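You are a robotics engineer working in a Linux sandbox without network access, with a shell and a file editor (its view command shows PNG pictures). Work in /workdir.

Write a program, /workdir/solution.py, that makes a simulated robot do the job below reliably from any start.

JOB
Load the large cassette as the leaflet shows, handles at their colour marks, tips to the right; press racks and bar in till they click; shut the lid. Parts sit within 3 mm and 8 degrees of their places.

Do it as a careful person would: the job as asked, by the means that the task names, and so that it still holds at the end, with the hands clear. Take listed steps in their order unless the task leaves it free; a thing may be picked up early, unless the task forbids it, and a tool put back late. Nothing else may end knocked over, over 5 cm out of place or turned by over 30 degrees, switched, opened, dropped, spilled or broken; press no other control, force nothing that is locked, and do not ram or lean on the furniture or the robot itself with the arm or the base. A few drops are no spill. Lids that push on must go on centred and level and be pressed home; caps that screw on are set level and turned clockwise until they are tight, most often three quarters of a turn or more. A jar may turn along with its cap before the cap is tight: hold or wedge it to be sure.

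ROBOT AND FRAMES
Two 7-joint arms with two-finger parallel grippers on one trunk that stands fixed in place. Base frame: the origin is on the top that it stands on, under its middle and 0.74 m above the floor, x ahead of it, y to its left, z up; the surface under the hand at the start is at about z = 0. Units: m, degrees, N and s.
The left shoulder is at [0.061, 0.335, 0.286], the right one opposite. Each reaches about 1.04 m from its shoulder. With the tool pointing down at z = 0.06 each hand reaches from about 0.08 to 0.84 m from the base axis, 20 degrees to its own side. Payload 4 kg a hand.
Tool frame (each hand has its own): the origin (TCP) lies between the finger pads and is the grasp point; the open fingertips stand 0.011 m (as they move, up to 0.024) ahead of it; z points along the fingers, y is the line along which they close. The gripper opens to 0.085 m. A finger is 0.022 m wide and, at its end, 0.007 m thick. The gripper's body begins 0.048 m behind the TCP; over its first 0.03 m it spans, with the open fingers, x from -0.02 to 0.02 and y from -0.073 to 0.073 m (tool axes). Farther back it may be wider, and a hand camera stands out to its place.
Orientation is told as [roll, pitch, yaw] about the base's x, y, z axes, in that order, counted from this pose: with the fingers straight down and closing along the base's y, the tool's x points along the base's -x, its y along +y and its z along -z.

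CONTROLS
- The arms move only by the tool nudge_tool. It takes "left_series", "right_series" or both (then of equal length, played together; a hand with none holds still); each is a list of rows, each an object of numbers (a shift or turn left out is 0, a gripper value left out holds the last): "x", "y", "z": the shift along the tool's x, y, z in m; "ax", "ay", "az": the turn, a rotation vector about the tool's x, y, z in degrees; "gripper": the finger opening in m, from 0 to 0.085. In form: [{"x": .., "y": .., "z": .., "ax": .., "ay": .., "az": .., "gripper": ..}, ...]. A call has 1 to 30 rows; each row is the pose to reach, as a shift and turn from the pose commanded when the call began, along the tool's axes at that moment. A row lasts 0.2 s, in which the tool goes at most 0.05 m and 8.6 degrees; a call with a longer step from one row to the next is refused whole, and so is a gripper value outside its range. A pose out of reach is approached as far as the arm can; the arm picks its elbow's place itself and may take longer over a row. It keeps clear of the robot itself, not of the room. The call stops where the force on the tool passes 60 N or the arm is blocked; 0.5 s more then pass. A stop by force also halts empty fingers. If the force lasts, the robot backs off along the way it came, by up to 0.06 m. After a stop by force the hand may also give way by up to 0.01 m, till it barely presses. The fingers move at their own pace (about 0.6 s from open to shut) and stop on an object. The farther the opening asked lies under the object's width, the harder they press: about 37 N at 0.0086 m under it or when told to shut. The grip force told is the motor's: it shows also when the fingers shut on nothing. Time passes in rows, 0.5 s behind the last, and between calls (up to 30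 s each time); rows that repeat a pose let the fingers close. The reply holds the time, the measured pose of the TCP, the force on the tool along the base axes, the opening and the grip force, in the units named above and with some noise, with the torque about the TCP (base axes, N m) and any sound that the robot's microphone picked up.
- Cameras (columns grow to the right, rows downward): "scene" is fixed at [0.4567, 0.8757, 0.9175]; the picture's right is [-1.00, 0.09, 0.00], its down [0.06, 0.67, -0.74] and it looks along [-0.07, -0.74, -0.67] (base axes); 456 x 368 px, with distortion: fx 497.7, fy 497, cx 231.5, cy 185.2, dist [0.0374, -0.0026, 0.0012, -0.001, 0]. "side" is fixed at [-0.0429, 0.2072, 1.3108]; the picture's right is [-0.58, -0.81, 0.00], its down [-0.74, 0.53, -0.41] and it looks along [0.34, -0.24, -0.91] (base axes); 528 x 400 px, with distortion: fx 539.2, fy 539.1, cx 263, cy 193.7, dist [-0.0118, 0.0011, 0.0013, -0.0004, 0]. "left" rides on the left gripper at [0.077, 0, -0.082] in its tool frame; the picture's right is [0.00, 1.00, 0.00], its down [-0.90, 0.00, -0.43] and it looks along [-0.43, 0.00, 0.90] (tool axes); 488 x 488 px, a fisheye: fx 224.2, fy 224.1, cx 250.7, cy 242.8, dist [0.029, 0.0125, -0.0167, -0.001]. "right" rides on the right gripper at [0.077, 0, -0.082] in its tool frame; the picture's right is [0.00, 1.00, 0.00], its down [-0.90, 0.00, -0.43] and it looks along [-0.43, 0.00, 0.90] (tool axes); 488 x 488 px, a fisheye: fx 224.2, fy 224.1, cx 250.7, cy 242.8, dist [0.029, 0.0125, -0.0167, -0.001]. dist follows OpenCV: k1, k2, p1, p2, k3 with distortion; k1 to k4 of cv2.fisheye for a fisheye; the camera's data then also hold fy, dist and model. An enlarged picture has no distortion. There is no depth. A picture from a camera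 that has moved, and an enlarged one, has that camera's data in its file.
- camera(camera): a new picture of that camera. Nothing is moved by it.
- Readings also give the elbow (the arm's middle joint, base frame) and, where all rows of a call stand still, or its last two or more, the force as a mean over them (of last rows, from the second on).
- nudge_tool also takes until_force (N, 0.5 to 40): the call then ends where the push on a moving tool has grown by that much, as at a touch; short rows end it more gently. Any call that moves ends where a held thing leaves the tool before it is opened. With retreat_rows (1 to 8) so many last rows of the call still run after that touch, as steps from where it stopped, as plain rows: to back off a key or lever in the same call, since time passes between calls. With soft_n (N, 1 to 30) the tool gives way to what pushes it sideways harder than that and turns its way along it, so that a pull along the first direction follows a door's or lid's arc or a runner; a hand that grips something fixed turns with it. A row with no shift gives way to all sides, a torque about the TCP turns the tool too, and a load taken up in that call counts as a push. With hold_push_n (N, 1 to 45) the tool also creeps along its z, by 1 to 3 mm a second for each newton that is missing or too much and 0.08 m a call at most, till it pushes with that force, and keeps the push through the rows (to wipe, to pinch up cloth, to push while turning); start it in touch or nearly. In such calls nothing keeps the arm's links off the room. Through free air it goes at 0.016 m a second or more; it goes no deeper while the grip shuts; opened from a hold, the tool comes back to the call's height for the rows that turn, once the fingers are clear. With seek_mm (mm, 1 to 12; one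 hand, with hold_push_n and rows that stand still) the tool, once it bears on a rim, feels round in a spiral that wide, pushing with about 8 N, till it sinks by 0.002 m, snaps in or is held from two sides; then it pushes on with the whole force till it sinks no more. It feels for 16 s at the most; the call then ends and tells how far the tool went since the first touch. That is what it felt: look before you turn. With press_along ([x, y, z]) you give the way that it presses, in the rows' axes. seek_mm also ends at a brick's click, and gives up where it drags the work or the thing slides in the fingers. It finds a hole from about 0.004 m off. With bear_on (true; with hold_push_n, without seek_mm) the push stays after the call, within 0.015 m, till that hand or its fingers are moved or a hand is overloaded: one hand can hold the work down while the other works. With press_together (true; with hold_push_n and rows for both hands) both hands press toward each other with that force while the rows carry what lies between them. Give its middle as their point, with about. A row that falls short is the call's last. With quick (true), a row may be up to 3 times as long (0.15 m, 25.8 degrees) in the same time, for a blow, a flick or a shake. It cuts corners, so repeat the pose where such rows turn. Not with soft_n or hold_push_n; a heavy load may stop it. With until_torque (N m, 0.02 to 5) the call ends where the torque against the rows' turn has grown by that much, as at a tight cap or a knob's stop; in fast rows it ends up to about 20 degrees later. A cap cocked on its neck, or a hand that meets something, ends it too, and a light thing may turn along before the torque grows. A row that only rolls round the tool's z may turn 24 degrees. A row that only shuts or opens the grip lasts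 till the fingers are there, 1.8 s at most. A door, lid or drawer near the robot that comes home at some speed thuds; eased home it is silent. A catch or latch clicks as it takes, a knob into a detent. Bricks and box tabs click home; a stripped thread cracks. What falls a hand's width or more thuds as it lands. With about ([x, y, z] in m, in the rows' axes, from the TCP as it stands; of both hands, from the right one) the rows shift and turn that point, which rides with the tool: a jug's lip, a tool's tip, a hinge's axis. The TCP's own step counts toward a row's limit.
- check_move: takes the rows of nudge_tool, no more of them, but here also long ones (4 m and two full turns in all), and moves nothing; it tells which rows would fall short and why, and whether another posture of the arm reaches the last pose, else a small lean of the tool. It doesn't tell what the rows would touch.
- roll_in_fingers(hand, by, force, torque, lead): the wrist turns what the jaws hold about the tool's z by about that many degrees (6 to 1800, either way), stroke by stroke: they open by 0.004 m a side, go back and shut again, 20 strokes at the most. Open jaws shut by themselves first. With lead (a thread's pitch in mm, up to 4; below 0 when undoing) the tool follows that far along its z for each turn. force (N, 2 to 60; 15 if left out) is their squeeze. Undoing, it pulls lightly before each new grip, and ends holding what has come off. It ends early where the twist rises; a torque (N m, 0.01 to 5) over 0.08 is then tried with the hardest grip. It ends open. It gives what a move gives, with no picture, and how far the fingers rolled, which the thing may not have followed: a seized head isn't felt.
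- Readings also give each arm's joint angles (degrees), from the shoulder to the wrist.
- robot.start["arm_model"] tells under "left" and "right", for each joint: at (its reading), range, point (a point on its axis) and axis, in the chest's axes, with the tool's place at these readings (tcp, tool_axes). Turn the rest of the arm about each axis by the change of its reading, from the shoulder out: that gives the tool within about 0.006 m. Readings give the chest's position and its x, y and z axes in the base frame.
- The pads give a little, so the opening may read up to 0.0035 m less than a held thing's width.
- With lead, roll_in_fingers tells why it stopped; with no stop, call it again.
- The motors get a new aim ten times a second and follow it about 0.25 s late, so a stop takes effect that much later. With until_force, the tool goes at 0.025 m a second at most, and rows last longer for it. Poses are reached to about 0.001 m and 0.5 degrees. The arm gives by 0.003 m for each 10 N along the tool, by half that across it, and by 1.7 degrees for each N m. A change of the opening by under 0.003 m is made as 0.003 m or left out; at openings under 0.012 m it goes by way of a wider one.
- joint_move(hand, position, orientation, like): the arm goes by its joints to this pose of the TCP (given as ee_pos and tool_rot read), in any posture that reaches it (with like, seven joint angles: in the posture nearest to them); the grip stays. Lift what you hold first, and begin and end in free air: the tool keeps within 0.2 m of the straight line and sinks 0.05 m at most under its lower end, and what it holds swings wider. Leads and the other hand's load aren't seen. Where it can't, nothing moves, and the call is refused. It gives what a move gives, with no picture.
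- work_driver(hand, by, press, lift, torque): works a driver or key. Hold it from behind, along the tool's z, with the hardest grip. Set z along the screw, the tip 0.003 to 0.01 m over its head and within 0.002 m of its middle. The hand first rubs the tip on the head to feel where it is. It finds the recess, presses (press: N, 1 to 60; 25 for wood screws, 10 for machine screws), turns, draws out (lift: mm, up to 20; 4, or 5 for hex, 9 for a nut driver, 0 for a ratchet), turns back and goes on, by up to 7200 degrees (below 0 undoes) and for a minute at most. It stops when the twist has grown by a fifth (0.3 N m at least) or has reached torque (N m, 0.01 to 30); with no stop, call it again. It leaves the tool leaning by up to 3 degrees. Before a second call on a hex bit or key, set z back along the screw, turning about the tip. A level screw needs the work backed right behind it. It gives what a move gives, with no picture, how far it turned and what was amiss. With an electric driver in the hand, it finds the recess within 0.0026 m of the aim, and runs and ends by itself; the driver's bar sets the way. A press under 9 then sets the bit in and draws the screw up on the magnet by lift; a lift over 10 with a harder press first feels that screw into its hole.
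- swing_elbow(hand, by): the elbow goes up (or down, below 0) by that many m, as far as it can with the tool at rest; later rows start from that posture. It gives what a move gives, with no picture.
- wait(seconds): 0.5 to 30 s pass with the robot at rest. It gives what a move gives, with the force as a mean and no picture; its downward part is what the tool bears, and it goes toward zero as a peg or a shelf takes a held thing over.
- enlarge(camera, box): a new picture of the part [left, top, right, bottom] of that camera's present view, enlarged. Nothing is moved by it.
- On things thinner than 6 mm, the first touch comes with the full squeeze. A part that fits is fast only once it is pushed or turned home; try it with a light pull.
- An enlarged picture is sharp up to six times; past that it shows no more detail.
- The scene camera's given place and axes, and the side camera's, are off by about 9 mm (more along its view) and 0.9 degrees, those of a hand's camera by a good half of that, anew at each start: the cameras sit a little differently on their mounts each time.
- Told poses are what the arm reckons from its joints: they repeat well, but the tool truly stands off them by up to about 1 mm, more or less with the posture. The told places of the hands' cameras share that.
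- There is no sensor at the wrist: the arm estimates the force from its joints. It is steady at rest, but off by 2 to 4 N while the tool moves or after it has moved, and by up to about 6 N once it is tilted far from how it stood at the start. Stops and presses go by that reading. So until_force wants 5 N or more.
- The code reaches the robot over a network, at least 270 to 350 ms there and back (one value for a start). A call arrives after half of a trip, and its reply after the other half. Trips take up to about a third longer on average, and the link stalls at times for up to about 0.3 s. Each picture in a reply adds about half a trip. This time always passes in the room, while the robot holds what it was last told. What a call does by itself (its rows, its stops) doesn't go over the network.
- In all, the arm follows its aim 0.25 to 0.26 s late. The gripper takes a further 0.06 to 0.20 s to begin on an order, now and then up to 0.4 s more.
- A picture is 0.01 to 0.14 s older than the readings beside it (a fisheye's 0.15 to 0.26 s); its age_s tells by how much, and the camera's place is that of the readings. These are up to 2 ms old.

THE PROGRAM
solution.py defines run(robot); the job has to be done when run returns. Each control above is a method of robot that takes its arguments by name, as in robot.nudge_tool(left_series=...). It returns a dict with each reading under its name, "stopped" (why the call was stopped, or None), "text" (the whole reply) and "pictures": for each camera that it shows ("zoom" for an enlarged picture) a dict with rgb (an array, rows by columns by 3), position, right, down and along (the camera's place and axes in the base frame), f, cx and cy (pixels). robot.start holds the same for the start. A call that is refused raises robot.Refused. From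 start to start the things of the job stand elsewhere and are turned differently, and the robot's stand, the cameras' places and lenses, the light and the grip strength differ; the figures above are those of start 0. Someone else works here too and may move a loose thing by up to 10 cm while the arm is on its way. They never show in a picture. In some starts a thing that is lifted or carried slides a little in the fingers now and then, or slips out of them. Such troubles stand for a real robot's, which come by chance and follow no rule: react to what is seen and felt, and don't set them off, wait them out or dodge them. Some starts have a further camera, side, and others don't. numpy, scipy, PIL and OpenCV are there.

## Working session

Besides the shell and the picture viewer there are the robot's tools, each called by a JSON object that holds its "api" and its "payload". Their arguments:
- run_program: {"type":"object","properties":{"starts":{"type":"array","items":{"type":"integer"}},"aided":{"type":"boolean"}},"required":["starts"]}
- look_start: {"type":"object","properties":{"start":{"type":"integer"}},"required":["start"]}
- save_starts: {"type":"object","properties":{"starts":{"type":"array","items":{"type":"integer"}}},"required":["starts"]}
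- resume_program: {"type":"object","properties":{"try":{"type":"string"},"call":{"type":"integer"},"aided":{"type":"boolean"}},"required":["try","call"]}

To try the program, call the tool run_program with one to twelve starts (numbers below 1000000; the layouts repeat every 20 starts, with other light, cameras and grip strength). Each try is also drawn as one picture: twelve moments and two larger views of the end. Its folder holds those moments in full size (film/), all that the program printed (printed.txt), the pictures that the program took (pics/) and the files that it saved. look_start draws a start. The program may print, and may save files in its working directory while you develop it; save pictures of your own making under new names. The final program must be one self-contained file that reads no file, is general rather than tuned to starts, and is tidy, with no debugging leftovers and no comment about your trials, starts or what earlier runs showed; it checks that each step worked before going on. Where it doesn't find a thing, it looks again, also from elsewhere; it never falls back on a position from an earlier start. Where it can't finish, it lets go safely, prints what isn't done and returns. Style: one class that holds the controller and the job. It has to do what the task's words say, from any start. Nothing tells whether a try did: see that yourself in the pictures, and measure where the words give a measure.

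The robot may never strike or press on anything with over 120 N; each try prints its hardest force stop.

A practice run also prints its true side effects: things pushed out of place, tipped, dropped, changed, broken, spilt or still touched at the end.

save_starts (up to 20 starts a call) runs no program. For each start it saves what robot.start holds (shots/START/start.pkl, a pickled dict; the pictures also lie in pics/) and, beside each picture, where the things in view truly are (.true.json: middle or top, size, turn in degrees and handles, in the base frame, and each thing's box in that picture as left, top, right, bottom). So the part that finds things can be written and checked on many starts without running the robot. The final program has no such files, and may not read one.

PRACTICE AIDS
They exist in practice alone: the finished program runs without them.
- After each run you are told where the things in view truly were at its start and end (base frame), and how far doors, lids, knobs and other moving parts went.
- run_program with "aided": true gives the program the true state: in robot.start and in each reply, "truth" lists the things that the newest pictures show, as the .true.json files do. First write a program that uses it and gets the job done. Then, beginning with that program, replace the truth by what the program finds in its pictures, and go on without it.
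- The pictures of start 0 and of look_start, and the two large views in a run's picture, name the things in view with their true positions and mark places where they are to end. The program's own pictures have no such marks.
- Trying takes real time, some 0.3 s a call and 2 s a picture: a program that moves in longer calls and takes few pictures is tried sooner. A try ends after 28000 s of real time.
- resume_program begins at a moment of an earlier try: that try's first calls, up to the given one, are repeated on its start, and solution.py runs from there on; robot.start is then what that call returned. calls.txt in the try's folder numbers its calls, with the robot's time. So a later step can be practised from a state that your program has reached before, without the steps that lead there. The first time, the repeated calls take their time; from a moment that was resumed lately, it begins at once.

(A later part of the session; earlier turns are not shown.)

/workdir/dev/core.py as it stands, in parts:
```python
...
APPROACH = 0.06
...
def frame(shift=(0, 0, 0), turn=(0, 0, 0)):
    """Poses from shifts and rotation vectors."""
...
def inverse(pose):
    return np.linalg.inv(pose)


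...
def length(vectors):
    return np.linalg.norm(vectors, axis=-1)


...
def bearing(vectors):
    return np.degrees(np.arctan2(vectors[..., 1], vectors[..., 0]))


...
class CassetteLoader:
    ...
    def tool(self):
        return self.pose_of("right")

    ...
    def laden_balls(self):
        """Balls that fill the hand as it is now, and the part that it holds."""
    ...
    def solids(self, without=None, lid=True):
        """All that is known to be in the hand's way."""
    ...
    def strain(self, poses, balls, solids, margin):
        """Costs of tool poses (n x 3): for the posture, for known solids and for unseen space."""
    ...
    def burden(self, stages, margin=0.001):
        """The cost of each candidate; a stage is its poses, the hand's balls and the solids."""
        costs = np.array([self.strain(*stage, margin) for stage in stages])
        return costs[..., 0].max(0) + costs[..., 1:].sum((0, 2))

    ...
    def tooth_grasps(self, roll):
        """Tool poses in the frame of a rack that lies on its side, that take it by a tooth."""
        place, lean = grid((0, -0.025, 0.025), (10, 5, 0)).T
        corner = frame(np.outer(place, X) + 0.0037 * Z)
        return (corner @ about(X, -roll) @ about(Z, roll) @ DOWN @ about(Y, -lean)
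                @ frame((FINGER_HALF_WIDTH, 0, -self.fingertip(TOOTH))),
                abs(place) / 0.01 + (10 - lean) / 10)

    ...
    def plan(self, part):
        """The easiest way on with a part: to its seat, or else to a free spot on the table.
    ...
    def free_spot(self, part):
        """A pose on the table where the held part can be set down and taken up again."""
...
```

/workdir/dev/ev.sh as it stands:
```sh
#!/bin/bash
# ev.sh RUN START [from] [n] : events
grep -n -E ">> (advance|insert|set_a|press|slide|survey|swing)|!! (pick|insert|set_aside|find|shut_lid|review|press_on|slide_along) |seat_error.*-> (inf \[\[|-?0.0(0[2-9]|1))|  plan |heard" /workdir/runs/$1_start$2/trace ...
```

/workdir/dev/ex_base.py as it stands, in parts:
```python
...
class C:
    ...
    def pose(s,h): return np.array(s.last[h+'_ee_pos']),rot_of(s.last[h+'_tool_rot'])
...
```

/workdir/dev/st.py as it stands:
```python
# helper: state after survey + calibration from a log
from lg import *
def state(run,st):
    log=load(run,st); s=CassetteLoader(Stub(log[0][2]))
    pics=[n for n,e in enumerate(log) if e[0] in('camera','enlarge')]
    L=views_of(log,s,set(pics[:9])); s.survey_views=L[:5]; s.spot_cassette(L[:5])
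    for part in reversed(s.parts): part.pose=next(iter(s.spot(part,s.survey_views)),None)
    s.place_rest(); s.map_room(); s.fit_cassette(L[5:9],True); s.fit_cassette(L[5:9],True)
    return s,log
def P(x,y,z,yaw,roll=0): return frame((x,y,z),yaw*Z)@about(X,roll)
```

```bash
cd /workdir/dev; ./ev.sh 017 18 0 110; cat sh.sh tk.py pv.py
```

```text
4:>> survey []
36:>> advance [first rack P(.153 -.033 .005 y94 p0 r-0)]
45: plan c=2 seat=None roll=-18 g=P(-.000 -.024 .014 y135 p90 r135) 
59:>> set_aside []
62: !! set_aside stopped in row 1 (right hand): the held thing left the tool; the commanded pose is now the measured one
73:>> advance [first rack P(.155 -.038 .010 y95 p0 r0)]
84: plan c=7 seat=None roll=-90 g=P(.004 -.024 .000 y10 p-0 r-90) 
95:>> set_aside []
106:>> advance [first rack P(.160 .035 .006 y-30 p0 r-90)]
115: plan c=2 seat=None roll=-18 g=P(-.000 -.021 .018 y90 p80 r180) 
126:>> set_aside []
139:>> advance [first rack P(.160 .210 .008 y60 p0 r0)]
148: plan c=1 seat -.037 y-90 r0 roll=0 g=P(.000 .000 .022 y180 p0 r180) 
159:>> insert []
170: !! insert the arm fell short
180:>> set_aside []
182:#114 heard: thud | stopped in row 11 (right hand): the held thing left the tool; the commanded pose is now the measured one
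183: !! set_aside stopped in row 11 (right hand): the held thing left the tool; the commanded pose is now the measured one
191:>> advance [first rack P(.314 -.026 .010 y-157 p0 r0)]
202: plan c=11 seat=None roll=-18 g=P(-.025 -.022 .016 y90 p85 r180) 
213:>> set_aside []
226:>> advance [first rack P(.475 .210 .008 y-75 p0 r0)]
237: plan c=14 seat=None roll=-90 g=P(-.004 -.024 .000 y-10 p-0 r-90) 
251:>> set_aside []
261:>> advance [first rack P(.475 .245 .006 y105 p0 r-90)]
270: plan c=18 seat=None roll=-18 g=P(-.000 -.021 .018 y90 p80 r180) 
282:>> set_aside []
295:>> advance [first rack P(.475 .210 .008 y-90 p0 r0)]
304: plan c=2 seat -.037 y-90 r0 roll=0 g=P(.000 .000 .022 y180 p0 r180) 
315:>> insert []
327:#208 heard: snap
339:>> advance [second rack P(.350 -.257 -.002 y-179 p-2 r0)]
348: plan c=1 seat .037 y-90 r0 roll=0 g=P(.020 .000 .023 y180 p-10 r180) 
359:>> insert []
372:#239 heard: snap
384:>> advance [black P(.316 .151 .005 y124 p-1 r-0)]
410: plan c=2 seat -.015 y0 r0 roll=0 g=P(-.044 .000 .019 y-0 p0 r180) 
421:>> insert []
440:>> advance [blue P(.345 .142 .019 y139 p-0 r-0)]
454: plan c=4 seat -.015 y0 r14 roll=0 g=P(.000 -.005 .019 y177 p-9 r165) 
459: !! pick the blue is no longer where it was
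471:>> advance [blue P(.354 .143 .019 y143 p-0 r0)]
485: plan c=6 seat -.015 y0 r14 roll=0 g=P(.000 -.005 .019 y177 p-9 r165) 
490: !! pick the blue is no longer where it was
502:>> advance [blue P(.354 .143 .019 y143 p-0 r0)]
516: plan c=5 seat -.015 y0 r14 roll=0 g=P(-.007 -.002 .021 y176 p-29 r171) 
527:>> insert []
536: !! insert the blue does not go in
549:>> set_aside []
560:>> advance [blue P(.510 -.280 .005 y45 p0 r0)]
574: plan c=10 seat -.015 y0 r14 roll=0 g=P(-.035 .000 .022 y-0 p-20 r180) 
586:>> insert []
608:>> advance [yellow P(.393 .193 .020 y122 p-4 r0)]
620: plan c=0 seat -.015 y0 r0 roll=0 g=P(.010 -.002 .018 y180 p0 r173) 
632:>> insert []
655:>> advance [red P(.263 .108 .019 y125 p-0 r0)]
667: plan c=2 seat -.015 y0 r0 roll=0 g=P(.025 -.007 .019 y176 p-9 r158) 
679:>> insert []
705:>> advance [green P(.370 .178 .019 y126 p0 r-0)]
716: plan c=0 seat -.015 y0 r0 roll=0 g=P(.005 -.002 .020 y178 p-9 r172) 
728:>> insert []
748: off green [[-2.1,-0.4,-0.0,-0.0,0.0,0.1]] 
755:>> advance [green P(.368 -.103 .019 y-83 p-0 r-0)]
766:>> slide_along [green P(.368 -.103 .019 y-83 p0 r0)]
796:>> advance [purple P(.286 .110 .019 y138 p0 r0)]
806: plan c=1 seat -.015 y0 r0 roll=0 g=P(.018 .000 .021 y180 p20 r180) 
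819:>> insert []
840: off purple [[3.0,-0.2,-0.0,-0.0,0.0,0.2]] 
849:>> advance [purple P(.343 -.110 .019 y-83 p-0 r-0)]
860:>> slide_along [purple P(.344 -.108 .019 y-84 p0 r0)]
891:>> advance [holding bar P(.308 -.333 .000 y-160 p0 r-0)]
900: plan c=2 seat .000 y-90 r0 roll=0 g=P(.020 .000 .022 y180 p-10 r180) 
907: !! pick the fingers met something by the holding bar
922: off green [[2.1,-0.1,-0.0,-0.0,0.0,0.1]] 
929:>> advance [holding bar P(.311 -.341 .005 y-160 p-0 r-0)]
939: plan c=6 seat .000 y90 r0 roll=0 g=P(-.008 .000 .022 y180 p-20 r180) 
950:>> insert []
962:#533 heard: snap
978:>> swing_lid []
992:>> press_on [~]
1000:#563 heard: click
#!/bin/bash
# sh.sh RUN START from to : compact trace lines
sed -n "$3,$4p" /workdir/runs/$1_start$2/trace.txt | grep -v "enlarge\|camera" | sed -e 's/q \[[^]]*\]//' -e 's/instrument//' -e 's/stopped in row \([0-9]*\) (right hand): \(.\{0,30\}\)[^|]*/STOP\1 \2/' -e 's/right hand out of reach[^|]*/oor/' -e 's/, /,/g' -e 's/ nudge//' | cut -c1-${5:-150}
# tk.py RUN START from to word : truth of things (compact, only changes)
from lg import *
log=load(sys.argv[1],sys.argv[2]); a,b=int(sys.argv[3]),int(sys.argv[4]); word=sys.argv[5]
last=set(); cas=None
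for n,(name,kw,rep) in enumerate(log):
    if isinstance(rep,str): continue
    T=rep.get('truth') or []
    for t in T:
        if t['name'].startswith('large steel') and 'cassette' in t['name'] and t['size'][0]>0.2 and t['size'][2]>0.03: cas=frame((*t['centre'][:2],0),t['yaw']*Z)
    if not a<=n<=b: continue
    now=set()
    for t in T:
        if word in t['name']:
            key=(t['name'],tuple(t['centre']),t['yaw'],t['tilt']); now.add(key)
            if key not in last: print(n,t['name'][:18],t['centre'],t['yaw'],t['tilt'],'cas',None if cas is None else np.round(moved(inverse(cas),[t['centre']])[0]*1000,1))
    last|=now
# pv.py RUN START call call ... : picture + labels
from lg import *
log=load(sys.argv[1],sys.argv[2]); s=CassetteLoader(Stub(log[0][2]))
pick=[int(x) for x in sys.argv[3:]]
first=[n for n,e in enumerate(log) if e[0]=='camera'][:1]
V=[v for v in views_of(log,s,set(pick+first)) if v.n in pick]
mont([bgr(v) for v in V]+[labels(v) for v in V],'/workdir/v/a.png',len(V),min(0.5,1.4/len(V)))
```

```bash
cd /workdir/dev; ./sh.sh 017 15 225 234 170; echo; ./sh.sh 017 15 253 283 200; echo; ./sh.sh 017 15 304 326 200; python tk.py 017 15 130 215 rack | cut -c1-150
```

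```text
   measure second rack P(0.6484 -0.1779 0.0088 y-30.2 p-0.0 r0.0) -> True  ov=0.93/1.00
   seat_error second rack P(0.6484 -0.1779 0.0088 y-30.2 p-0.0 r0.0) -> inf [] 
   plan second rack P(0.6484 -0.1779 0.0088 y-30.2 p-0.0 r0.0) -> plan c=0.0 seat=P(0.0370 0.0000 0.0148 y90.0 p0.0 r0.0) roll=0 g=P(0.0000 0.0000 0.0223 y-0.0 p0.0 r180.
>> pick [second rack P(0.6484 -0.1779 0.0088 y-30.2 p-0.0 r0.0)]
#147 t=289 [0.6487,-0.1787,0.0907] [0.5,0.0,149.7] F [-0.1,0.6,-0.7] g 0.0176  
#148 swing t=290 [0.6487,-0.1786,0.0904] [0.4,0.0,149.7] F [-1.1,0.0,1.1] g 0.0176  oor
#149 t=292 [0.6486,-0.1785,0.0904] [0.4,0.0,149.7] F [-1.1,0.0,1.1] g 0.0236  
  !! pick the second rack is no longer where it was
  !! advance the second rack is no longer where it was

   plan second rack P(0.7172 -0.2425 0.0148 y149.4 p-0.0 r0.0) -> plan c=2.0 seat=P(0.0370 0.0000 0.0148 y90.0 p0.0 r0.0) roll=0 g=P(0.0000 0.0000 0.0223 y-0.0 p0.0 r180.0)  
>> pick [second rack P(0.7172 -0.2425 0.0148 y149.4 p-0.0 r0.0)]
#160 t=315 [0.6766,-0.2313,0.1216] [0.2,0.0,-135.3] F [0.0,0.2,3.3] g 0.0236  
#161 t=318 [0.7173,-0.2429,0.0975] [0.1,0.2,-30.6] F [-0.2,-1.2,0.8] g 0.0236  
#162 t=320 [0.7173,-0.243,0.0976] [0.1,0.2,-30.6] F [-0.2,-1.3,0.8] g 0.0236  
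#164 t=322 [0.7189,-0.2419,0.067] [0.0,-0.2,-30.5] F [0.9,-0.1,2.2] g 0.0236  
#165 t=324 [0.7191,-0.2427,0.0366] [0.0,-0.2,-30.6] F [1.1,1.1,1.7] g 0.0236  
#166 t=326 [0.719,-0.2423,0.0375] [0.1,0.1,-30.5] F [1.3,-0.8,2.5] g 0.012  
#167 t=329 [0.7182,-0.2436,0.0881] [0.1,0.1,-30.5] F [0.2,0.2,1.4] g 0.012  
   check_grasp  -> . in tool P(0.0003 -0.0003 -0.0226 y-179.9 p0.1 r0.0) ov=0.88/1.00
>> insert []
#169 t=334 [0.4836,-0.3047,0.0937] [-0.1,-0.4,-109.7] F [-0.2,1.2,1.5] g 0.012  
#170 t=337 [0.3491,-0.1527,0.097] [-0.1,0.0,-167.3] F [-1.1,-1.0,0.8] g 0.012  
   check_grasp  -> . in tool P(0.0002 -0.0002 -0.0226 y179.8 p0.2 r0.0) ov=0.87/1.00
   fit_cassette  -> 1.0000 P(0.3406 -0.1170 0.0000 y-77.2 p0.0 r0.0) 
#172 t=340 [0.3495,-0.1536,0.0571] [0.0,0.0,-166.8] F [-0.2,-0.9,1.8] g 0.012  
#173 t=344 [0.3494,-0.1532,0.0455] [0.2,-0.7,-167.2] F [-5.4,0.6,16.7] g 0.012  
  !! insert the arm fell short
  !! advance the arm fell short
#174 t=346 [0.3511,-0.153,0.0899] [0.2,-0.3,-167.3] F [1.3,-0.1,1.1] g 0.012  
>> review []
>> find_cassette []
#175 t=348 [0.2748,-0.111,0.1883] [0.2,0.1,-149.9] F [-1.0,1.2,1.2] g 0.012  
#177 t=350 [0.3629,-0.1996,0.2518] [-0.1,0.1,-150.0] F [0.6,-0.2,1.7] g 0.012  
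   fit_cassette  -> 0.9681 P(0.3402 -0.1173 0.0000 y-77.5 p0.0 r0.0) 
>> set_aside []

   plan second rack P(0.4381 -0.3153 0.0088 y-135.0 p-0.0 r-0.0) -> plan c=2.0 seat=P(0.0370 0.0000 0.0148 y-90.0 p0.0 r0.0) roll=0 g=P(0.0000 0.0000 0.0223 y180.0 p0.0 r180.0)  
>> pick [second rack P(0.4381 -0.3153 0.0088 y-135.0 p-0.0 r-0.0)]
#192 t=379 [0.4386,-0.3158,0.0911] [0.0,0.0,-134.7] F [1.8,0.4,2.7] g 0.0232  
#193 t=380 [0.4386,-0.3156,0.0916] [0.1,0.1,-134.9] F [2.1,0.6,3.1] g 0.0232  
#195 t=382 [0.4372,-0.3154,0.06] [0.0,0.0,-134.8] F [1.0,1.2,2.5] g 0.0232  
#196 t=385 [0.4385,-0.3154,0.0323] [0.0,0.0,-135.4] F [0.3,-1.4,0.8] g 0.0232  
#197 t=386 [0.4385,-0.3154,0.0325] [0.0,0.1,-135.4] F [0.3,-1.1,1.2] g 0.012  
#198 t=390 [0.4383,-0.3154,0.082] [0.0,0.0,-134.9] F [-0.3,-0.4,1.1] g 0.012  
   check_grasp  -> . in tool P(0.0004 -0.0002 -0.0225 y-0.3 p-0.1 r0.1) ov=0.88/1.00
>> insert []
#200 t=393 [0.348,-0.1537,0.0975] [0.0,-0.3,-167.3] F [1.1,-0.7,0.8] g 0.012  
   check_grasp  -> . in tool P(0.0002 -0.0003 -0.0226 y-0.4 p-0.1 r0.3) ov=0.89/1.00
   fit_cassette  -> 1.0000 P(0.3404 -0.1167 0.0000 y-77.3 p0.0 r0.0) 
#202 t=396 [0.3491,-0.153,0.0573] [-0.3,0.0,-166.7] F [-1.1,-0.5,1.9] g 0.012  
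#203 t=399 [0.3483,-0.1528,0.0443] [-0.1,0.4,-167.2] F [2.5,-0.6,10.8] g 0.012  
#204 t=401 [0.3486,-0.1528,0.0443] [-0.3,-0.1,-166.9] F [2.8,-0.1,2.2] g 0.012  STOP3 the force on the tool changed 
  !! insert the second rack does not go in
  !! advance the second rack does not go in
#205 t=403 [0.3477,-0.1529,0.0948] [-0.4,-0.9,-166.8] F [2.4,0.0,0.9] g 0.012  
>> review []
130 notched rack [0.333, -0.081, 0.015] 103.0 0 cas [-36.9   0.3  15. ]
130 notched rack [0.481, -0.281, 0.056] 143.0 90 cas [191.3  99.5  56. ]
131 notched rack [0.562, -0.229, 0.061] -125.0 63 cas [158.8 190.1  61. ]
133 notched rack [0.651, -0.175, 0.071] -120.0 17 cas [126.2 289.   71. ]
134 notched rack [0.651, -0.174, 0.071] -120.0 17 cas [125.3 289.2  71. ]
135 notched rack [0.65, -0.174, 0.07] -120.0 17 cas [125.  288.3  70. ]
136 notched rack [0.651, -0.175, 0.025] -120.0 17 cas [126.2 289.   25. ]
137 notched rack [0.65, -0.175, 0.011] -120.0 17 cas [126. 288.  11.]
138 notched rack [0.649, -0.177, 0.009] -120.0 0 cas [127.7 286.6   9. ]
147 notched rack [0.705, -0.229, 0.009] -120.0 0 cas [191.  329.5   9. ]
148 notched rack [0.719, -0.242, 0.009] -120.0 0 cas [206.8 340.2   9. ]
167 notched rack [0.718, -0.243, 0.06] -120.0 0 cas [207.6 339.   60. ]
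169 notched rack [0.484, -0.304, 0.064] 160.0 1 cas [214.4  97.3  64. ]
170 notched rack [0.35, -0.152, 0.067] 103.0 0 cas [36.1  0.9 67. ]
172 notched rack [0.35, -0.153, 0.027] 103.0 0 cas [37.1  0.7 27. ]
173 notched rack [0.35, -0.153, 0.016] 103.0 0 cas [37.1  0.7 16. ]
174 notched rack [0.352, -0.153, 0.061] 103.0 0 cas [37.6  2.6 61. ]
175 notched rack [0.275, -0.11, 0.159] 120.0 1 cas [-21.7 -62.7 159. ]
176 notched rack [0.276, -0.11, 0.159] 120.0 1 cas [-21.4 -61.8 159. ]
177 notched rack [0.363, -0.199, 0.222] 120.0 1 cas [ 84.8   3.  222. ]
178 notched rack [0.364, -0.199, 0.222] 120.0 1 cas [ 85.1   4.  222. ]
179 notched rack [0.402, -0.257, 0.142] 38.0 1 cas [150.1  27.9 142. ]
180 notched rack [0.44, -0.315, 0.063] -45.0 1 cas [215.2  51.9  63. ]
181 notched rack [0.44, -0.315, 0.062] -45.0 1 cas [215.2  51.9  62. ]
183 notched rack [0.44, -0.315, 0.018] -45.0 1 cas [215.2  51.9  18. ]
184 notched rack [0.439, -0.315, 0.009] -45.0 0 cas [215.   50.9   9. ]
198 notched rack [0.439, -0.315, 0.054] -45.0 1 cas [215.   50.9  54. ]
200 notched rack [0.348, -0.153, 0.069] -77.0 1 cas [36.7 -1.3 69. ]
202 notched rack [0.349, -0.153, 0.029] -77.0 1 cas [36.9 -0.3 29. ]
203 notched rack [0.333, -0.08, 0.015] 103.0 0 cas [-36.9   0.3  15. ]
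203 notched rack [0.349, -0.152, 0.016] -77.0 1 cas [36.9 -0.3 16. ]
205 notched rack [0.348, -0.153, 0.067] -77.0 2 cas [37.6 -1.5 67. ]
206 notched rack [0.274, -0.11, 0.159] -60.0 1 cas [-20.9 -63.9 159. ]
207 notched rack [0.275, -0.11, 0.159] -60.0 1 cas [-20.7 -63.  159. ]
208 notched rack [0.364, -0.199, 0.225] -60.0 1 cas [ 86.    3.7 225. ]
209 notched rack [0.364, -0.199, 0.224] -60.0 1 cas [ 86.    3.7 224. ]
210 notched rack [0.474, -0.282, 0.063] -45.0 1 cas [191.7  92.2  63. ]
211 notched rack [0.474, -0.282, 0.062] -45.0 1 cas [191.7  92.2  62. ]
212 notched rack [0.475, -0.28, 0.019] -45.0 1 cas [189.9  93.7  19. ]
213 notched rack [0.477, -0.279, 0.009] -44.0 0 cas [189.4  95.8   9. ]
```

```bash
cd /workdir/dev; ./sh.sh 017 18 148 202 170; python tk.py 017 18 94 122 rack | cut -c1-150
```

```text
   plan first rack P(0.1635 0.2071 0.0148 y60.6 p0.0 r-0.0) -> plan c=1.6 seat=P(-0.0370 0.0000 0.0148 y-90.0 p0.0 r0.0) roll=0 g=P(0.0000 0.0000 0.0223 y180.0 p0.0 r180.
>> pick [first rack P(0.1635 0.2071 0.0148 y60.6 p0.0 r-0.0)]
#93 t=192 [0.1639,0.2075,0.0962] [-0.4,0.1,60.5] F [0.0,-0.3,-0.4] g 0.0185  
#94 t=193 [0.1637,0.2076,0.0966] [-0.3,0.0,60.4] F [0.3,-0.1,-0.5] g 0.0237  
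#96 t=195 [0.164,0.2099,0.0668] [0.1,0.0,60.4] F [0.4,-0.5,0.1] g 0.0237  
#97 t=198 [0.1638,0.2092,0.037] [0.1,0.0,60.9] F [0.9,-1.6,-0.5] g 0.0237  
#98 t=199 [0.1638,0.2092,0.0372] [0.1,0.0,60.9] F [1.0,-1.5,-0.3] g 0.012  
#99 t=202 [0.1636,0.2086,0.0899] [0.1,0.1,60.4] F [0.5,-1.3,-2.1] g 0.012  
   check_grasp  -> . in tool P(0.0000 -0.0002 -0.0218 y0.3 p-0.1 r0.2) ov=0.85/1.00
>> insert []
#101 t=205 [0.2386,0.1088,0.0925] [0.1,0.0,-20.4] F [1.6,-0.9,-1.4] g 0.012  
#102 t=208 [0.3124,0.0083,0.0942] [0.0,0.1,-100.5] F [-0.6,-0.5,-1.0] g 0.012  
#103 swing t=210 [0.3124,0.0082,0.0942] [0.0,0.1,-100.5] F [0.3,-1.2,-1.7] g 0.012  oor
#104 t=213 [0.3784,-0.0834,0.0963] [-0.2,-0.1,-174.3] F [-0.8,-1.0,-1.2] g 0.012  
#105 swing t=215 [0.3787,-0.0832,0.0965] [-0.2,-0.1,-174.2] F [-0.3,-1.1,-1.2] g 0.012  oor
   check_grasp  -> . in tool P(-0.0001 -0.0000 -0.0221 y0.5 p-0.1 r0.3) ov=0.87/1.00
   fit_cassette  -> 1.0000 P(0.3833 -0.1194 0.0000 y-83.9 p0.0 r0.0) 
#107 t=217 [0.3794,-0.0831,0.0568] [-0.1,-0.1,-174.6] F [0.8,-0.9,-1.4] g 0.012  
#108 t=221 [0.379,-0.0825,0.0453] [-0.5,0.5,-174.5] F [1.2,-2.4,11.9] g 0.012  
  !! insert the arm fell short
  !! advance the arm fell short
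#109 t=223 [0.3775,-0.0828,0.0902] [-0.3,0.0,-174.4] F [0.3,-1.2,-1.0] g 0.012  
>> review []
>> find_cassette []
#110 t=225 [0.3065,-0.12,0.1877] [-0.2,0.2,-179.8] F [-0.2,-1.6,-0.8] g 0.012  
#112 t=229 [0.4342,-0.0536,0.2518] [0.2,0.0,119.8] F [0.8,-1.7,-1.2] g 0.012  
   fit_cassette  -> 0.8693 P(0.3838 -0.1195 0.0000 y-83.8 p0.0 r0.0) 
>> set_aside []
   free_spot first rack P(0.4342 -0.0537 0.2297 y120.3 p-0.1 r0.5) -> P(0.1950 0.0000 0.0088 y-75.0 p0.0 r0.0)  
#114 t=233 [0.3143,-0.0264,0.1718] [-0.1,-0.5,-157.7] F [0.6,-1.6,-1.2] g 0.0  heard: thud | STOP11 the held thing left the tool; 
  !! set_aside STOP11 the held thing left the tool; 
>> review []
>> find_cassette []
#115 t=234 [0.3073,-0.1191,0.1874] [-0.1,0.1,179.8] F [0.0,-0.3,-0.6] g 0.0  
#117 t=238 [0.4339,-0.0531,0.2527] [0.2,0.3,120.1] F [-0.1,-1.0,-0.8] g 0.0  
   fit_cassette  -> 1.0000 P(0.3835 -0.1197 0.0000 y-83.9 p0.0 r0.0) 
>> advance [first rack P(0.3142 -0.0263 0.0100 y-157.2 p0.0 r0.0)]
>> find [first rack P(0.3142 -0.0263 0.0100 y-157.2 p0.0 r0.0)]
#119 t=241 [0.2471,0.0113,0.1476] [0.0,0.0,150.3] F [0.6,-1.0,-0.8] g 0.0  
   fit_cassette  -> 1.0000 P(0.3847 -0.1181 0.0000 y-83.9 p0.0 r0.0) 
   spot first rack P(0.3142 -0.0263 0.0100 y-157.2 p0.0 r0.0) -> [P(0.3157 0.0029 0.0071 y-155.1 p0.8 r-90.0)]  
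   measure first rack P(0.3156 0.0030 0.0060 y-155.1 p0.0 r-90.0) -> True  ov=0.97/1.00
#121 t=244 [0.2402,0.0475,0.1434] [-0.3,0.1,179.9] F [1.6,-1.7,-0.7] g 0.0  
   measure first rack P(0.3155 0.0028 0.0060 y-155.2 p-0.0 r-90.0) -> True  ov=0.94/1.00
   seat_error first rack P(0.3155 0.0028 0.0060 y-155.2 p-0.0 r-90.0) -> inf [] 
   plan first rack P(0.3155 0.0028 0.0060 y-155.2 p-0.0 r-90.0) -> plan c=11.0 seat=None roll=-18.0 g=P(-0.0250 -0.0229 0.0167 y90.0 p85.0 r180.0)  
94 notched rack [0.354, -0.262, 0.009] -89.0 0 cas [138.2 -43.7   9. ]
94 notched rack [0.163, 0.208, 0.009] -30.0 0 cas [-349.2 -184.5    9. ]
98 notched rack [0.163, 0.208, 0.009] -29.0 0 cas [-349.2 -184.5    9. ]
99 notched rack [0.163, 0.208, 0.06] -29.0 0 cas [-349.2 -184.5   60. ]
101 notched rack [0.238, 0.109, 0.063] -110.0 0 cas [-242.9 -120.3   63. ]
102 notched rack [0.312, 0.009, 0.065] 170.0 0 cas [-135.7  -57.1   65. ]
104 notched rack [0.379, -0.083, 0.067] 96.0 0 cas [-37.2  -0.1  67. ]
107 notched rack [0.38, -0.083, 0.027] 95.0 0 cas [-37.1   0.9  27. ]
108 notched rack [0.379, -0.082, 0.016] 95.0 1 cas [-37.2  -0.1  16. ]
109 notched rack [0.378, -0.083, 0.061] 96.0 1 cas [-36.3  -1.2  61. ]
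110 notched rack [0.307, -0.12, 0.159] 90.0 1 cas [ -6.9 -75.7 159. ]
111 notched rack [0.307, -0.12, 0.158] 90.0 1 cas [ -6.9 -75.7 158. ]
112 notched rack [0.434, -0.054, 0.223] 30.0 2 cas [-59.3  57.5 223. ]
114 notched rack [0.311, 0.001, 0.012] -68.0 99 cas [-126.9  -59.1   12. ]
115 notched rack [0.315, 0.002, 0.006] 114.0 90 cas [-127.4  -55.     6. ]
```

```bash
cd /workdir/dev; ./sh.sh 017 18 384 420 150 | grep -v "^#"; ./sh.sh 017 18 440 540 150 | grep -v "^#\|>>"; python tk.py 017 18 245 335 blue | cut -c1-150;  python tk.py 017 18 1 335 "instrument rest" | cut -c1-150
```

```text
>> advance [black  P(0.3167 0.1510 0.0052 y124.1 p-1.9 r-0.0)]
>> find [black  P(0.3167 0.1510 0.0052 y124.1 p-1.9 r-0.0)]
   spot black  P(0.3167 0.1510 0.0052 y124.1 p-1.9 r-0.0) -> [P(0.3280 0.0969 0.0051 y170.3 p-0.5 r-0.0)]  
   measure black  P(0.3285 0.0968 0.0050 y170.1 p0.0 r-0.0) -> True  ov=0.85/1.00
   measure black  P(0.3285 0.0968 0.0050 y170.1 p0.0 r-0.0) -> False  ov=0.49/1.00
   spot black  P(0.3285 0.0968 0.0050 y170.1 p0.0 r-0.0) -> [P(0.3266 0.1019 0.0047 y168.3 p-0.0 r-0.0)]  
   spot black  P(0.3266 0.1019 0.0047 y168.3 p-0.0 r-0.0) -> [P(0.3278 0.1016 0.0081 y168.4 p5.4 r0.0)]  
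   measure black  P(0.3272 0.1017 0.0050 y168.3 p0.0 r0.0) -> True  ov=0.88/1.00
   measure black  P(0.3243 0.1022 0.0259 y168.0 p8.5 r-0.0) -> True  ov=0.85/1.00
   measure purple  P(0.2858 0.1128 0.0190 y137.8 p0.0 r0.0) -> True  ov=0.75/1.00
   measure green  P(0.3701 0.1778 0.0190 y126.1 p0.0 r-0.0) -> True  ov=0.87/1.00
   measure red  P(0.2622 0.1092 0.0190 y125.8 p-0.0 r-0.0) -> True  ov=0.85/1.00
   measure yellow  P(0.4005 0.1984 0.0122 y124.6 p-2.0 r0.0) -> True  ov=0.94/1.00
   measure blue  P(0.3456 0.1423 0.0190 y139.4 p-0.0 r-0.0) -> True  ov=0.83/1.00
   seat_error black  P(0.3243 0.1022 0.0259 y-12.0 p-8.5 r-0.0) -> inf [] 
   plan black  P(0.3243 0.1022 0.0259 y-12.0 p-8.5 r-0.0) -> plan c=2.2 seat=P(-0.0150 -0.0625 0.0190 y0.0 p0.0 r0.0) roll=0 g=P(-0.0440 0.0000 0.0190
>> pick [black  P(0.3243 0.1022 0.0259 y-12.0 p-8.5 r-0.0)]
   check_grasp  -> . in tool P(-0.0440 -0.0000 -0.0190 y-180.0 p0.0 r0.0) ov=0.86/1.00
   spot blue  P(0.3456 0.1423 0.0190 y139.4 p-0.0 r-0.0) -> [P(0.3606 0.1404 -0.0031 y144.6 p-2.4 r-0.0)]  
   measure blue  P(0.3586 0.1414 0.0050 y144.9 p0.0 r-0.0) -> True  ov=0.87/1.00
   measure blue  P(0.3546 0.1433 0.0190 y143.7 p-0.0 r0.0) -> True  ov=0.78/1.00
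   measure purple  P(0.2865 0.1101 0.0190 y139.3 p0.0 r-0.0) -> True  ov=0.84/0.76
   measure green  P(0.3704 0.1774 0.0190 y126.0 p-0.0 r0.0) -> True  ov=0.81/1.00
   measure red  P(0.2622 0.1092 0.0190 y125.8 p-0.0 r-0.0) -> False  ov=0.75/0.69
   measure yellow  P(0.3975 0.1965 0.0190 y125.5 p-0.0 r0.0) -> True  ov=0.93/1.00
   seat_error blue  P(0.3546 0.1433 0.0190 y143.7 p-0.0 r0.0) -> inf [] 
   plan blue  P(0.3546 0.1433 0.0190 y143.7 p-0.0 r0.0) -> plan c=4.8 seat=P(-0.0150 0.0625 0.0190 y0.0 p0.0 r14.0) roll=0 g=P(0.0008 -0.0050 0.0199 y
  !! pick the blue  is no longer where it was
  !! advance the blue  is no longer where it was
   fit_cassette  -> 1.0000 P(0.3826 -0.1194 0.0000 y-83.9 p0.0 r0.0) 
   measure black  P(0.3189 -0.1115 0.0190 y-84.3 p0.0 r-0.0) -> True  ov=0.82/0.90
   seat_error black  P(0.3189 -0.1115 0.0190 y-84.3 p0.0 r-0.0) -> 0.0004 [[0.4,-0.1,0.0,-0.0,-0.0,-0.4]] 
   spot blue  P(0.3546 0.1433 0.0190 y143.7 p-0.0 r0.0) -> [P(0.3601 0.1403 -0.0051 y144.5 p-2.9 r-0.0)]  
   measure blue  P(0.3582 0.1415 0.0050 y144.5 p0.0 r-0.0) -> True  ov=0.85/1.00
   measure blue  P(0.3548 0.1432 0.0190 y143.5 p-0.0 r0.0) -> True  ov=0.77/1.00
   measure purple  P(0.2866 0.1103 0.0190 y139.4 p-0.0 r0.0) -> True  ov=0.80/0.79
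   measure green  P(0.3705 0.1775 0.0190 y126.1 p-0.0 r0.0) -> True  ov=0.82/1.00
   measure red  P(0.2622 0.1092 0.0190 y125.8 p-0.0 r-0.0) -> False  ov=0.74/0.69
   measure yellow  P(0.3976 0.1964 0.0190 y125.5 p-0.0 r0.0) -> True  ov=0.90/1.00
   seat_error blue  P(0.3548 0.1432 0.0190 y143.5 p-0.0 r0.0) -> inf [] 
   plan blue  P(0.3548 0.1432 0.0190 y143.5 p-0.0 r0.0) -> plan c=6.8 seat=P(-0.0150 0.0625 0.0190 y0.0 p0.0 r14.0) roll=0 g=P(0.0008 -0.0050 0.0199 y
  !! pick the blue  is no longer where it was
  !! advance the blue  is no longer where it was
   fit_cassette  -> 1.0000 P(0.3828 -0.1196 0.0000 y-83.9 p0.0 r0.0) 
   measure black  P(0.3189 -0.1117 0.0190 y-84.2 p0.0 r0.0) -> True  ov=0.80/0.90
   seat_error black  P(0.3189 -0.1117 0.0190 y-84.2 p0.0 r0.0) -> 0.0003 [[0.3,-0.1,0.0,-0.0,-0.0,-0.3]] 
   spot blue  P(0.3548 0.1432 0.0190 y143.5 p-0.0 r0.0) -> [P(0.3600 0.1406 -0.0047 y144.4 p-2.5 r-0.0)]  
   measure blue  P(0.3547 0.1439 0.0190 y144.4 p-0.0 r0.0) -> True  ov=0.84/1.00
   measure blue  P(0.3532 0.1448 0.0215 y144.3 p-8.7 r-0.0) -> True  ov=0.80/1.00
   measure purple  P(0.2863 0.1106 0.0190 y139.5 p-0.0 r0.0) -> True  ov=0.82/0.86
   measure green  P(0.3704 0.1777 0.0190 y126.0 p-0.0 r0.0) -> True  ov=0.80/1.00
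   measure red  P(0.2622 0.1092 0.0190 y125.8 p-0.0 r-0.0) -> False  ov=0.72/0.69
   measure yellow  P(0.3978 0.1963 0.0190 y125.6 p0.0 r0.0) -> True  ov=0.91/1.00
   seat_error blue  P(0.3532 0.1448 0.0215 y144.3 p-8.7 r-0.0) -> inf [] 
   plan blue  P(0.3532 0.1448 0.0215 y144.3 p-8.7 r-0.0) -> plan c=5.9 seat=P(-0.0150 0.0625 0.0190 y0.0 p0.0 r14.0) roll=0 g=P(-0.0070 -0.0026 0.0211
   check_grasp  -> . in tool P(-0.0032 -0.0001 -0.0271 y0.3 p-30.2 r-6.7) ov=0.86/1.00
   check_grasp  -> . in tool P(-0.0027 -0.0000 -0.0277 y0.5 p-30.3 r-6.6) ov=0.89/1.00
   fit_cassette  -> 0.9949 P(0.3824 -0.1205 0.0000 y-83.9 p0.0 r0.0) 
  !! insert the blue  does not go in
  !! advance the blue  does not go in
245 blue mirror [0.364, 0.125, 0.018] -42.0 45 cas [-244.5    7.6   18. ]
264 blue mirror [0.364, 0.126, 0.018] -42.0 44 cas [-245.5    7.7   18. ]
265 blue mirror [0.368, 0.132, 0.023] -36.0 49 cas [-251.1   12.3   23. ]
311 blue mirror [0.368, 0.132, 0.023] -35.0 49 cas [-251.1   12.3   23. ]
312 blue mirror [0.384, 0.128, 0.072] -35.0 49 cas [-245.4   27.8   72. ]
313 blue mirror [0.383, 0.128, 0.072] -35.0 49 cas [-245.5   26.8   72. ]
314 blue mirror [0.397, -0.026, 0.124] -4.0 48 cas [-90.9  24.6 124. ]
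315 blue mirror [0.398, -0.014, 0.126] 57.0 62 cas [-102.8   26.9  126. ]
316 blue mirror [0.44, -0.069, 0.081] 96.0 62 cas [-43.7  62.9  81. ]
318 blue mirror [0.439, -0.068, 0.041] 96.0 62 cas [-44.8  62.   41. ]
319 blue mirror [0.439, -0.068, 0.03] 97.0 63 cas [-44.8  62.   30. ]
320 blue mirror [0.439, -0.069, 0.08] 97.0 63 cas [-43.8  61.9  80. ]
321 blue mirror [0.388, -0.09, 0.137] 53.0 67 cas [-28.2   9.  137. ]
322 blue mirror [0.331, -0.121, 0.178] -2.0 53 cas [ -3.3 -50.9 178. ]
324 blue mirror [0.445, -0.076, 0.244] -62.0 53 cas [-36.2  67.1 244. ]
325 blue mirror [0.444, -0.077, 0.244] -62.0 53 cas [-35.3  66.1 244. ]
326 blue mirror [0.44, -0.29, 0.194] -98.0 42 cas [176.1  39.8 194. ]
327 blue mirror [0.488, -0.3, 0.069] -135.0 51 cas [191.1  86.5  69. ]
329 blue mirror [0.485, -0.307, 0.024] -136.0 50 cas [197.7  82.8  24. ]
330 blue mirror [0.485, -0.305, 0.009] -136.0 51 cas [195.7  83.    9. ]
331 blue mirror [0.483, -0.303, 0.005] -136.0 20 cas [193.5  81.2   5. ]
332 blue mirror [0.483, -0.303, 0.005] -136.0 12 cas [193.5  81.2   5. ]
1 instrument rest [0.332, 0.148, 0.01] -55.0 0 cas [-271.9  -22.7   10. ]
```

```bash
cd /workdir/dev; python tk.py 017 18 1 250 black | cut -c1-150; python tk.py 017 18 1 250 "blue m" | cut -c1-150;  python tk.py 017 18 1 250 "purple" | cut -c1-150; python pv.py 017 18 120 122 2>&1 | tail -1; grep -n "^#1[12][0-9] \(enl\|cam\)" ../runs/017_start18/trace.txt | cut -c1-40
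```

```text
1 black spatula [0.329, 0.125, 0.019] -55.0 11 cas [-249.3  -28.1   19. ]
114 black spatula [0.329, 0.125, 0.019] -55.0 12 cas [-248.3  -28.2   19. ]
131 black spatula [0.329, 0.124, 0.019] -54.0 12 cas [-247.3  -28.3   19. ]
132 black spatula [0.329, 0.124, 0.019] -54.0 15 cas [-247.3  -28.3   19. ]
133 black spatula [0.341, 0.097, 0.025] -12.0 8 cas [-219.2  -19.2   25. ]
1 blue mirror [0.356, 0.142, 0.019] -55.0 12 cas [-263.4    0.5   19. ]
133 blue mirror [0.364, 0.125, 0.018] -42.0 44 cas [-244.6    6.6   18. ]
139 blue mirror [0.364, 0.125, 0.018] -42.0 45 cas [-244.6    6.6   18. ]
1 purple burnisher [0.301, 0.109, 0.019] -55.0 11 cas [-236.3  -57.6   19. ]
114 purple burnisher [0.301, 0.109, 0.019] -55.0 12 cas [-235.3  -57.7   19. ]
131 purple burnisher [0.297, 0.102, 0.021] -43.0 15 cas [-228.8  -62.4   21. ]
176:#111 enlarge [143, 40, 349, 246]
178:#113 enlarge [201, 70, 395, 264]
187:#116 enlarge [142, 39, 349, 246]
189:#118 enlarge [201, 71, 395, 265]
194:#120 enlarge [142, 37, 350, 245]
199:#122 enlarge [142, 29, 413, 300]
206:#125 enlarge [145, 125, 399, 379]
```

```bash
cd /workdir/dev; ./sh.sh 017 18 202 226 170; python tk.py 017 18 123 140 rack | cut -c1-150
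```

```text
   plan first rack P(0.3155 0.0028 0.0060 y-155.2 p-0.0 r-90.0) -> plan c=11.0 seat=None roll=-18.0 g=P(-0.0250 -0.0229 0.0167 y90.0 p85.0 r180.0)  
>> pick [first rack P(0.3155 0.0028 0.0060 y-155.2 p-0.0 r-90.0)]
#123 t=248 [0.3475,-0.0075,0.0884] [0.2,-5.1,114.4] F [-0.3,-1.4,0.1] g 0.0  
#124 t=249 [0.3472,-0.0074,0.0885] [0.1,-5.0,114.5] F [-0.3,-1.3,0.1] g 0.0179  
#126 t=251 [0.3459,-0.004,0.0581] [0.0,-5.0,115.1] F [-0.4,-1.9,-0.4] g 0.0179  
#127 t=254 [0.3444,-0.0017,0.0299] [-0.1,-5.0,115.1] F [0.2,-0.1,1.6] g 0.0179  
#128 t=256 [0.3441,-0.0018,0.0299] [-0.1,-5.0,115.1] F [0.0,0.0,0.6] g 0.0143  
#129 t=258 [0.3468,-0.0053,0.0807] [0.3,-4.9,114.5] F [-0.3,-2.3,-1.1] g 0.0143  
   check_grasp  -> . in tool P(0.0139 0.0250 -0.0246 y89.9 p0.2 r-85.2) ov=0.85/0.67
>> set_aside []
   free_spot first rack P(0.3172 -0.0004 0.0575 y-155.5 p0.4 r-90.2) -> P(0.4750 0.2100 0.0102 y-75.0 p0.0 r-18.0)  
#131 t=262 [0.3935,0.1397,0.0867] [-23.9,19.1,147.1] F [0.5,-2.5,-1.2] g 0.0143  
#132 swing t=266 [0.394,0.1394,0.0868] [-23.8,19.1,147.1] F [0.5,-0.4,-1.2] g 0.0143  oor
#133 t=270 [0.4509,0.2303,0.0916] [0.2,67.6,-164.4] F [0.3,0.0,0.4] g 0.0143  
#134 swing t=272 [0.4522,0.2296,0.0923] [0.0,67.6,-164.6] F [0.4,-1.3,0.7] g 0.0143  oor
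   check_grasp  -> . in tool P(0.0140 0.0253 -0.0240 y89.8 p1.7 r-85.7) ov=0.91/0.71
#136 t=274 [0.4519,0.2293,0.0474] [-1.4,67.4,-164.9] F [1.1,0.3,-0.2] g 0.0143  
#137 t=276 [0.4511,0.2294,0.0399] [-1.2,66.8,-164.7] F [1.0,-1.2,1.4] g 0.0143  STOP5 the force on the tool changed 
#138 t=277 [0.4507,0.2296,0.0404] [-0.6,67.1,-164.0] F [0.8,-1.3,2.4] g 0.0185  
#139 t=279 [0.4328,0.2241,0.0469] [-0.8,67.5,-164.1] F [1.3,0.1,-0.4] g 0.0185  
#140 t=280 [0.4069,0.2157,0.0591] [-0.8,67.5,-164.1] F [0.4,-1.0,0.6] g 0.0185  
>> advance [first rack P(0.4750 0.2100 0.0088 y-75.0 p0.0 r0.0)]
123 notched rack [0.354, -0.262, 0.009] -89.0 0 cas [139.2 -43.8   9. ]
123 notched rack [0.315, 0.002, 0.006] 114.0 90 cas [-127.4  -55.     6. ]
127 notched rack [0.315, 0.002, 0.006] -58.0 90 cas [-127.4  -55.     6. ]
128 notched rack [0.315, 0.002, 0.006] -47.0 90 cas [-127.4  -55.     6. ]
129 notched rack [0.317, -0.001, 0.057] 42.0 90 cas [-124.3  -53.3   57. ]
130 notched rack [0.317, -0.001, 0.057] 43.0 90 cas [-124.3  -53.3   57. ]
131 notched rack [0.384, 0.13, 0.051] -167.0 68 cas [-247.5   27.    51. ]
132 notched rack [0.385, 0.129, 0.051] -167.0 68 cas [-246.4   27.9   51. ]
133 notched rack [0.474, 0.21, 0.069] -167.0 19 cas [-317.7  124.9   69. ]
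134 notched rack [0.475, 0.21, 0.07] -167.0 19 cas [-317.6  125.9   70. ]
136 notched rack [0.475, 0.21, 0.025] -165.0 19 cas [-317.6  125.9   25. ]
137 notched rack [0.474, 0.21, 0.017] -165.0 20 cas [-317.7  124.9   17. ]
138 notched rack [0.46, 0.207, 0.006] -166.0 90 cas [-316.2  110.7    6. ]
```

View /workdir/v/a.png

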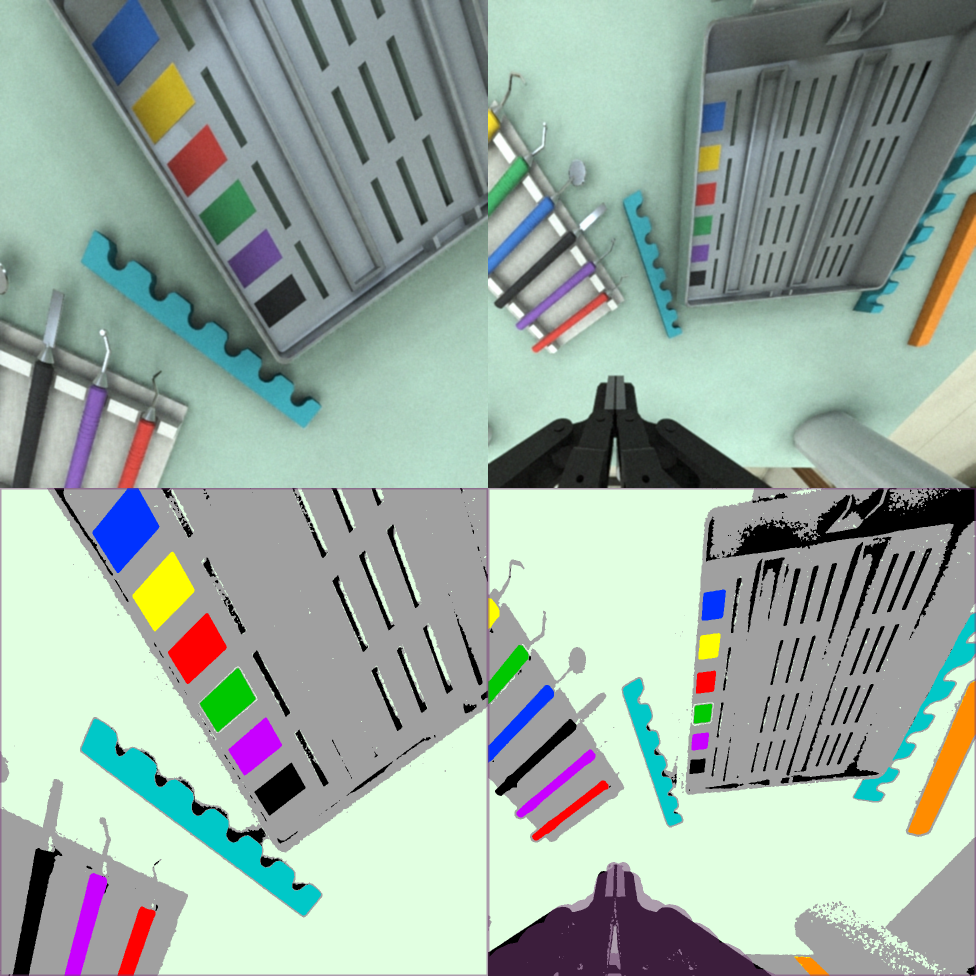

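```bash
cd /workdir/dev; cat > t21.py <<'EOF'
from st import *
s,log=state('017','18')
s.reading=log[129][2]
r=s.racks[0]; 
for p in s.parts: print(p.name, None if p.pose is None else (p.pose[:3,3], bearing(p.pose[:3,0])))
print(s.rest[:3,3] if s.rest is not None else None)
r.pose=P(0.3155,0.0028,0.006,-155.2,-90)
r.plan=s.plan(r); print(r.plan.cost,r.plan.roll)
gs,c=s.tooth_grasps(-90)
g=min(gs,key=lambda g:length(g[:3,3]-(-0.025,-0.0229,0.0167))); r.plan.grasp=g; r.plan.roll=-18; r.plan.opening=0.018; r.plan.then=None
s.held=r; s.grasp=g; r.pose=s.tool@inverse(g)
E=s.easiest
def e(costs,stages,margin=0.001):
    tot=costs+s.burden(stages,margin); 
    for i in tot.argsort()[:6]:
        print(stages[0][0][i][:3,3],round(tot[i],2),round(costs[i],2),[s.strain(p[i:i+1],b,so,margin)[0].round(1).tolist() for p,b,so in stages])
    far=[i for i in tot.argsort() if stages[0][0][i][1,3]<0][:4]
    for i in far:
        print(stages[0][0][i][:3,3],round(tot[i],2),round(costs[i],2),[s.strain(p[i:i+1],b,so,margin)[0].round(1).tolist() for p,b,so in stages])
    return E(costs,stages,margin)
s.easiest=e
sp=s.free_spot(r); print(sp[:3,3])
ends=np.array([s.tool,frame(APPROACH*Z)@sp@g]); print(s.strain(ends,s.laden_balls(),s.solids(without=r),0.012))
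EOF
python t21.py
```

```text
first rack (array([ 0.1536, -0.0338,  0.0052]), np.float64(94.12795349875391))
second rack (array([ 0.3505, -0.2576, -0.0022]), np.float64(-179.0635634527921))
black instrument (array([0.3167, 0.151 , 0.0052]), np.float64(124.1369099378393))
purple instrument (array([0.2888, 0.1249, 0.0051]), np.float64(124.62462634097722))
green instrument (array([0.3695, 0.1828, 0.0046]), np.float64(124.50623966844019))
red instrument (array([0.2643, 0.1103, 0.0118]), np.float64(124.61417235243596))
yellow instrument (array([0.3982, 0.1989, 0.0065]), np.float64(124.02941096287631))
blue instrument (array([0.3423, 0.1639, 0.0014]), np.float64(124.6776377952618))
holding bar (array([ 0.3087, -0.3335,  0.0001]), np.float64(-160.91783592618975))
[0.33   0.1553 0.    ]
3.0 -18.0
[0.4525 0.2298 0.0332] 3.02 1.65 [[1.4, 0.0, 0.0], [1.4, 0.0, 0.0], [0.0, 0.0, 0.0], [0.2, 0.0, 0.0]]
[0.4584 0.2    0.0332] 3.44 2.33 [[0.2, 0.0, 0.0], [0.3, 0.9, 0.0], [0.0, 0.0, 0.0], [0.0, 0.0, 0.0]]
[0.4584 0.235  0.0332] 3.5 2.46 [[0.0, 0.4, 0.0], [0.0, 0.5, 0.0], [0.0, 0.0, 0.0], [0.2, 0.0, 0.0]]
[0.4584 0.165  0.0332] 4.0 2.26 [[0.8, 0.0, 0.0], [0.8, 1.0, 0.0], [0.0, 0.0, 0.0], [0.0, 0.0, 0.0]]
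[ 0.43   -0.3684  0.0332] 4.58 1.51 [[3.1, 0.0, 0.0], [2.2, 0.0, 0.0], [0.1, 0.0, 0.0], [0.0, 0.0, 0.0]]
[0.1541 0.1806 0.0332] 4.69 1.57 [[3.1, 0.0, 0.0], [2.7, 0.0, 0.0], [0.1, 0.0, 0.0], [0.1, 0.0, 0.0]]
[ 0.43   -0.3684  0.0332] 4.58 1.51 [[3.1, 0.0, 0.0], [2.2, 0.0, 0.0], [0.1, 0.0, 0.0], [0.0, 0.0, 0.0]]
[ 0.4598 -0.3625  0.0332] 5.26 1.11 [[4.2, 0.0, 0.0], [3.0, 0.0, 0.0], [0.0, 0.0, 0.0], [0.0, 0.0, 0.0]]
[ 0.43   -0.4034  0.0332] 5.6 2.05 [[3.6, 0.0, 0.0], [2.5, 0.0, 0.0], [0.0, 0.0, 0.0], [0.0, 0.0, 0.0]]
[ 0.1619 -0.03    0.0332] 5.71 0.41 [[5.3, 0.0, 0.0], [3.7, 0.0, 0.0], [2.5, 0.0, 0.0], [2.5, 0.0, 0.0]]
[0.475  0.21   0.0102]
[[0.     0.     0.    ]
 [0.6256 0.     0.    ]]
```

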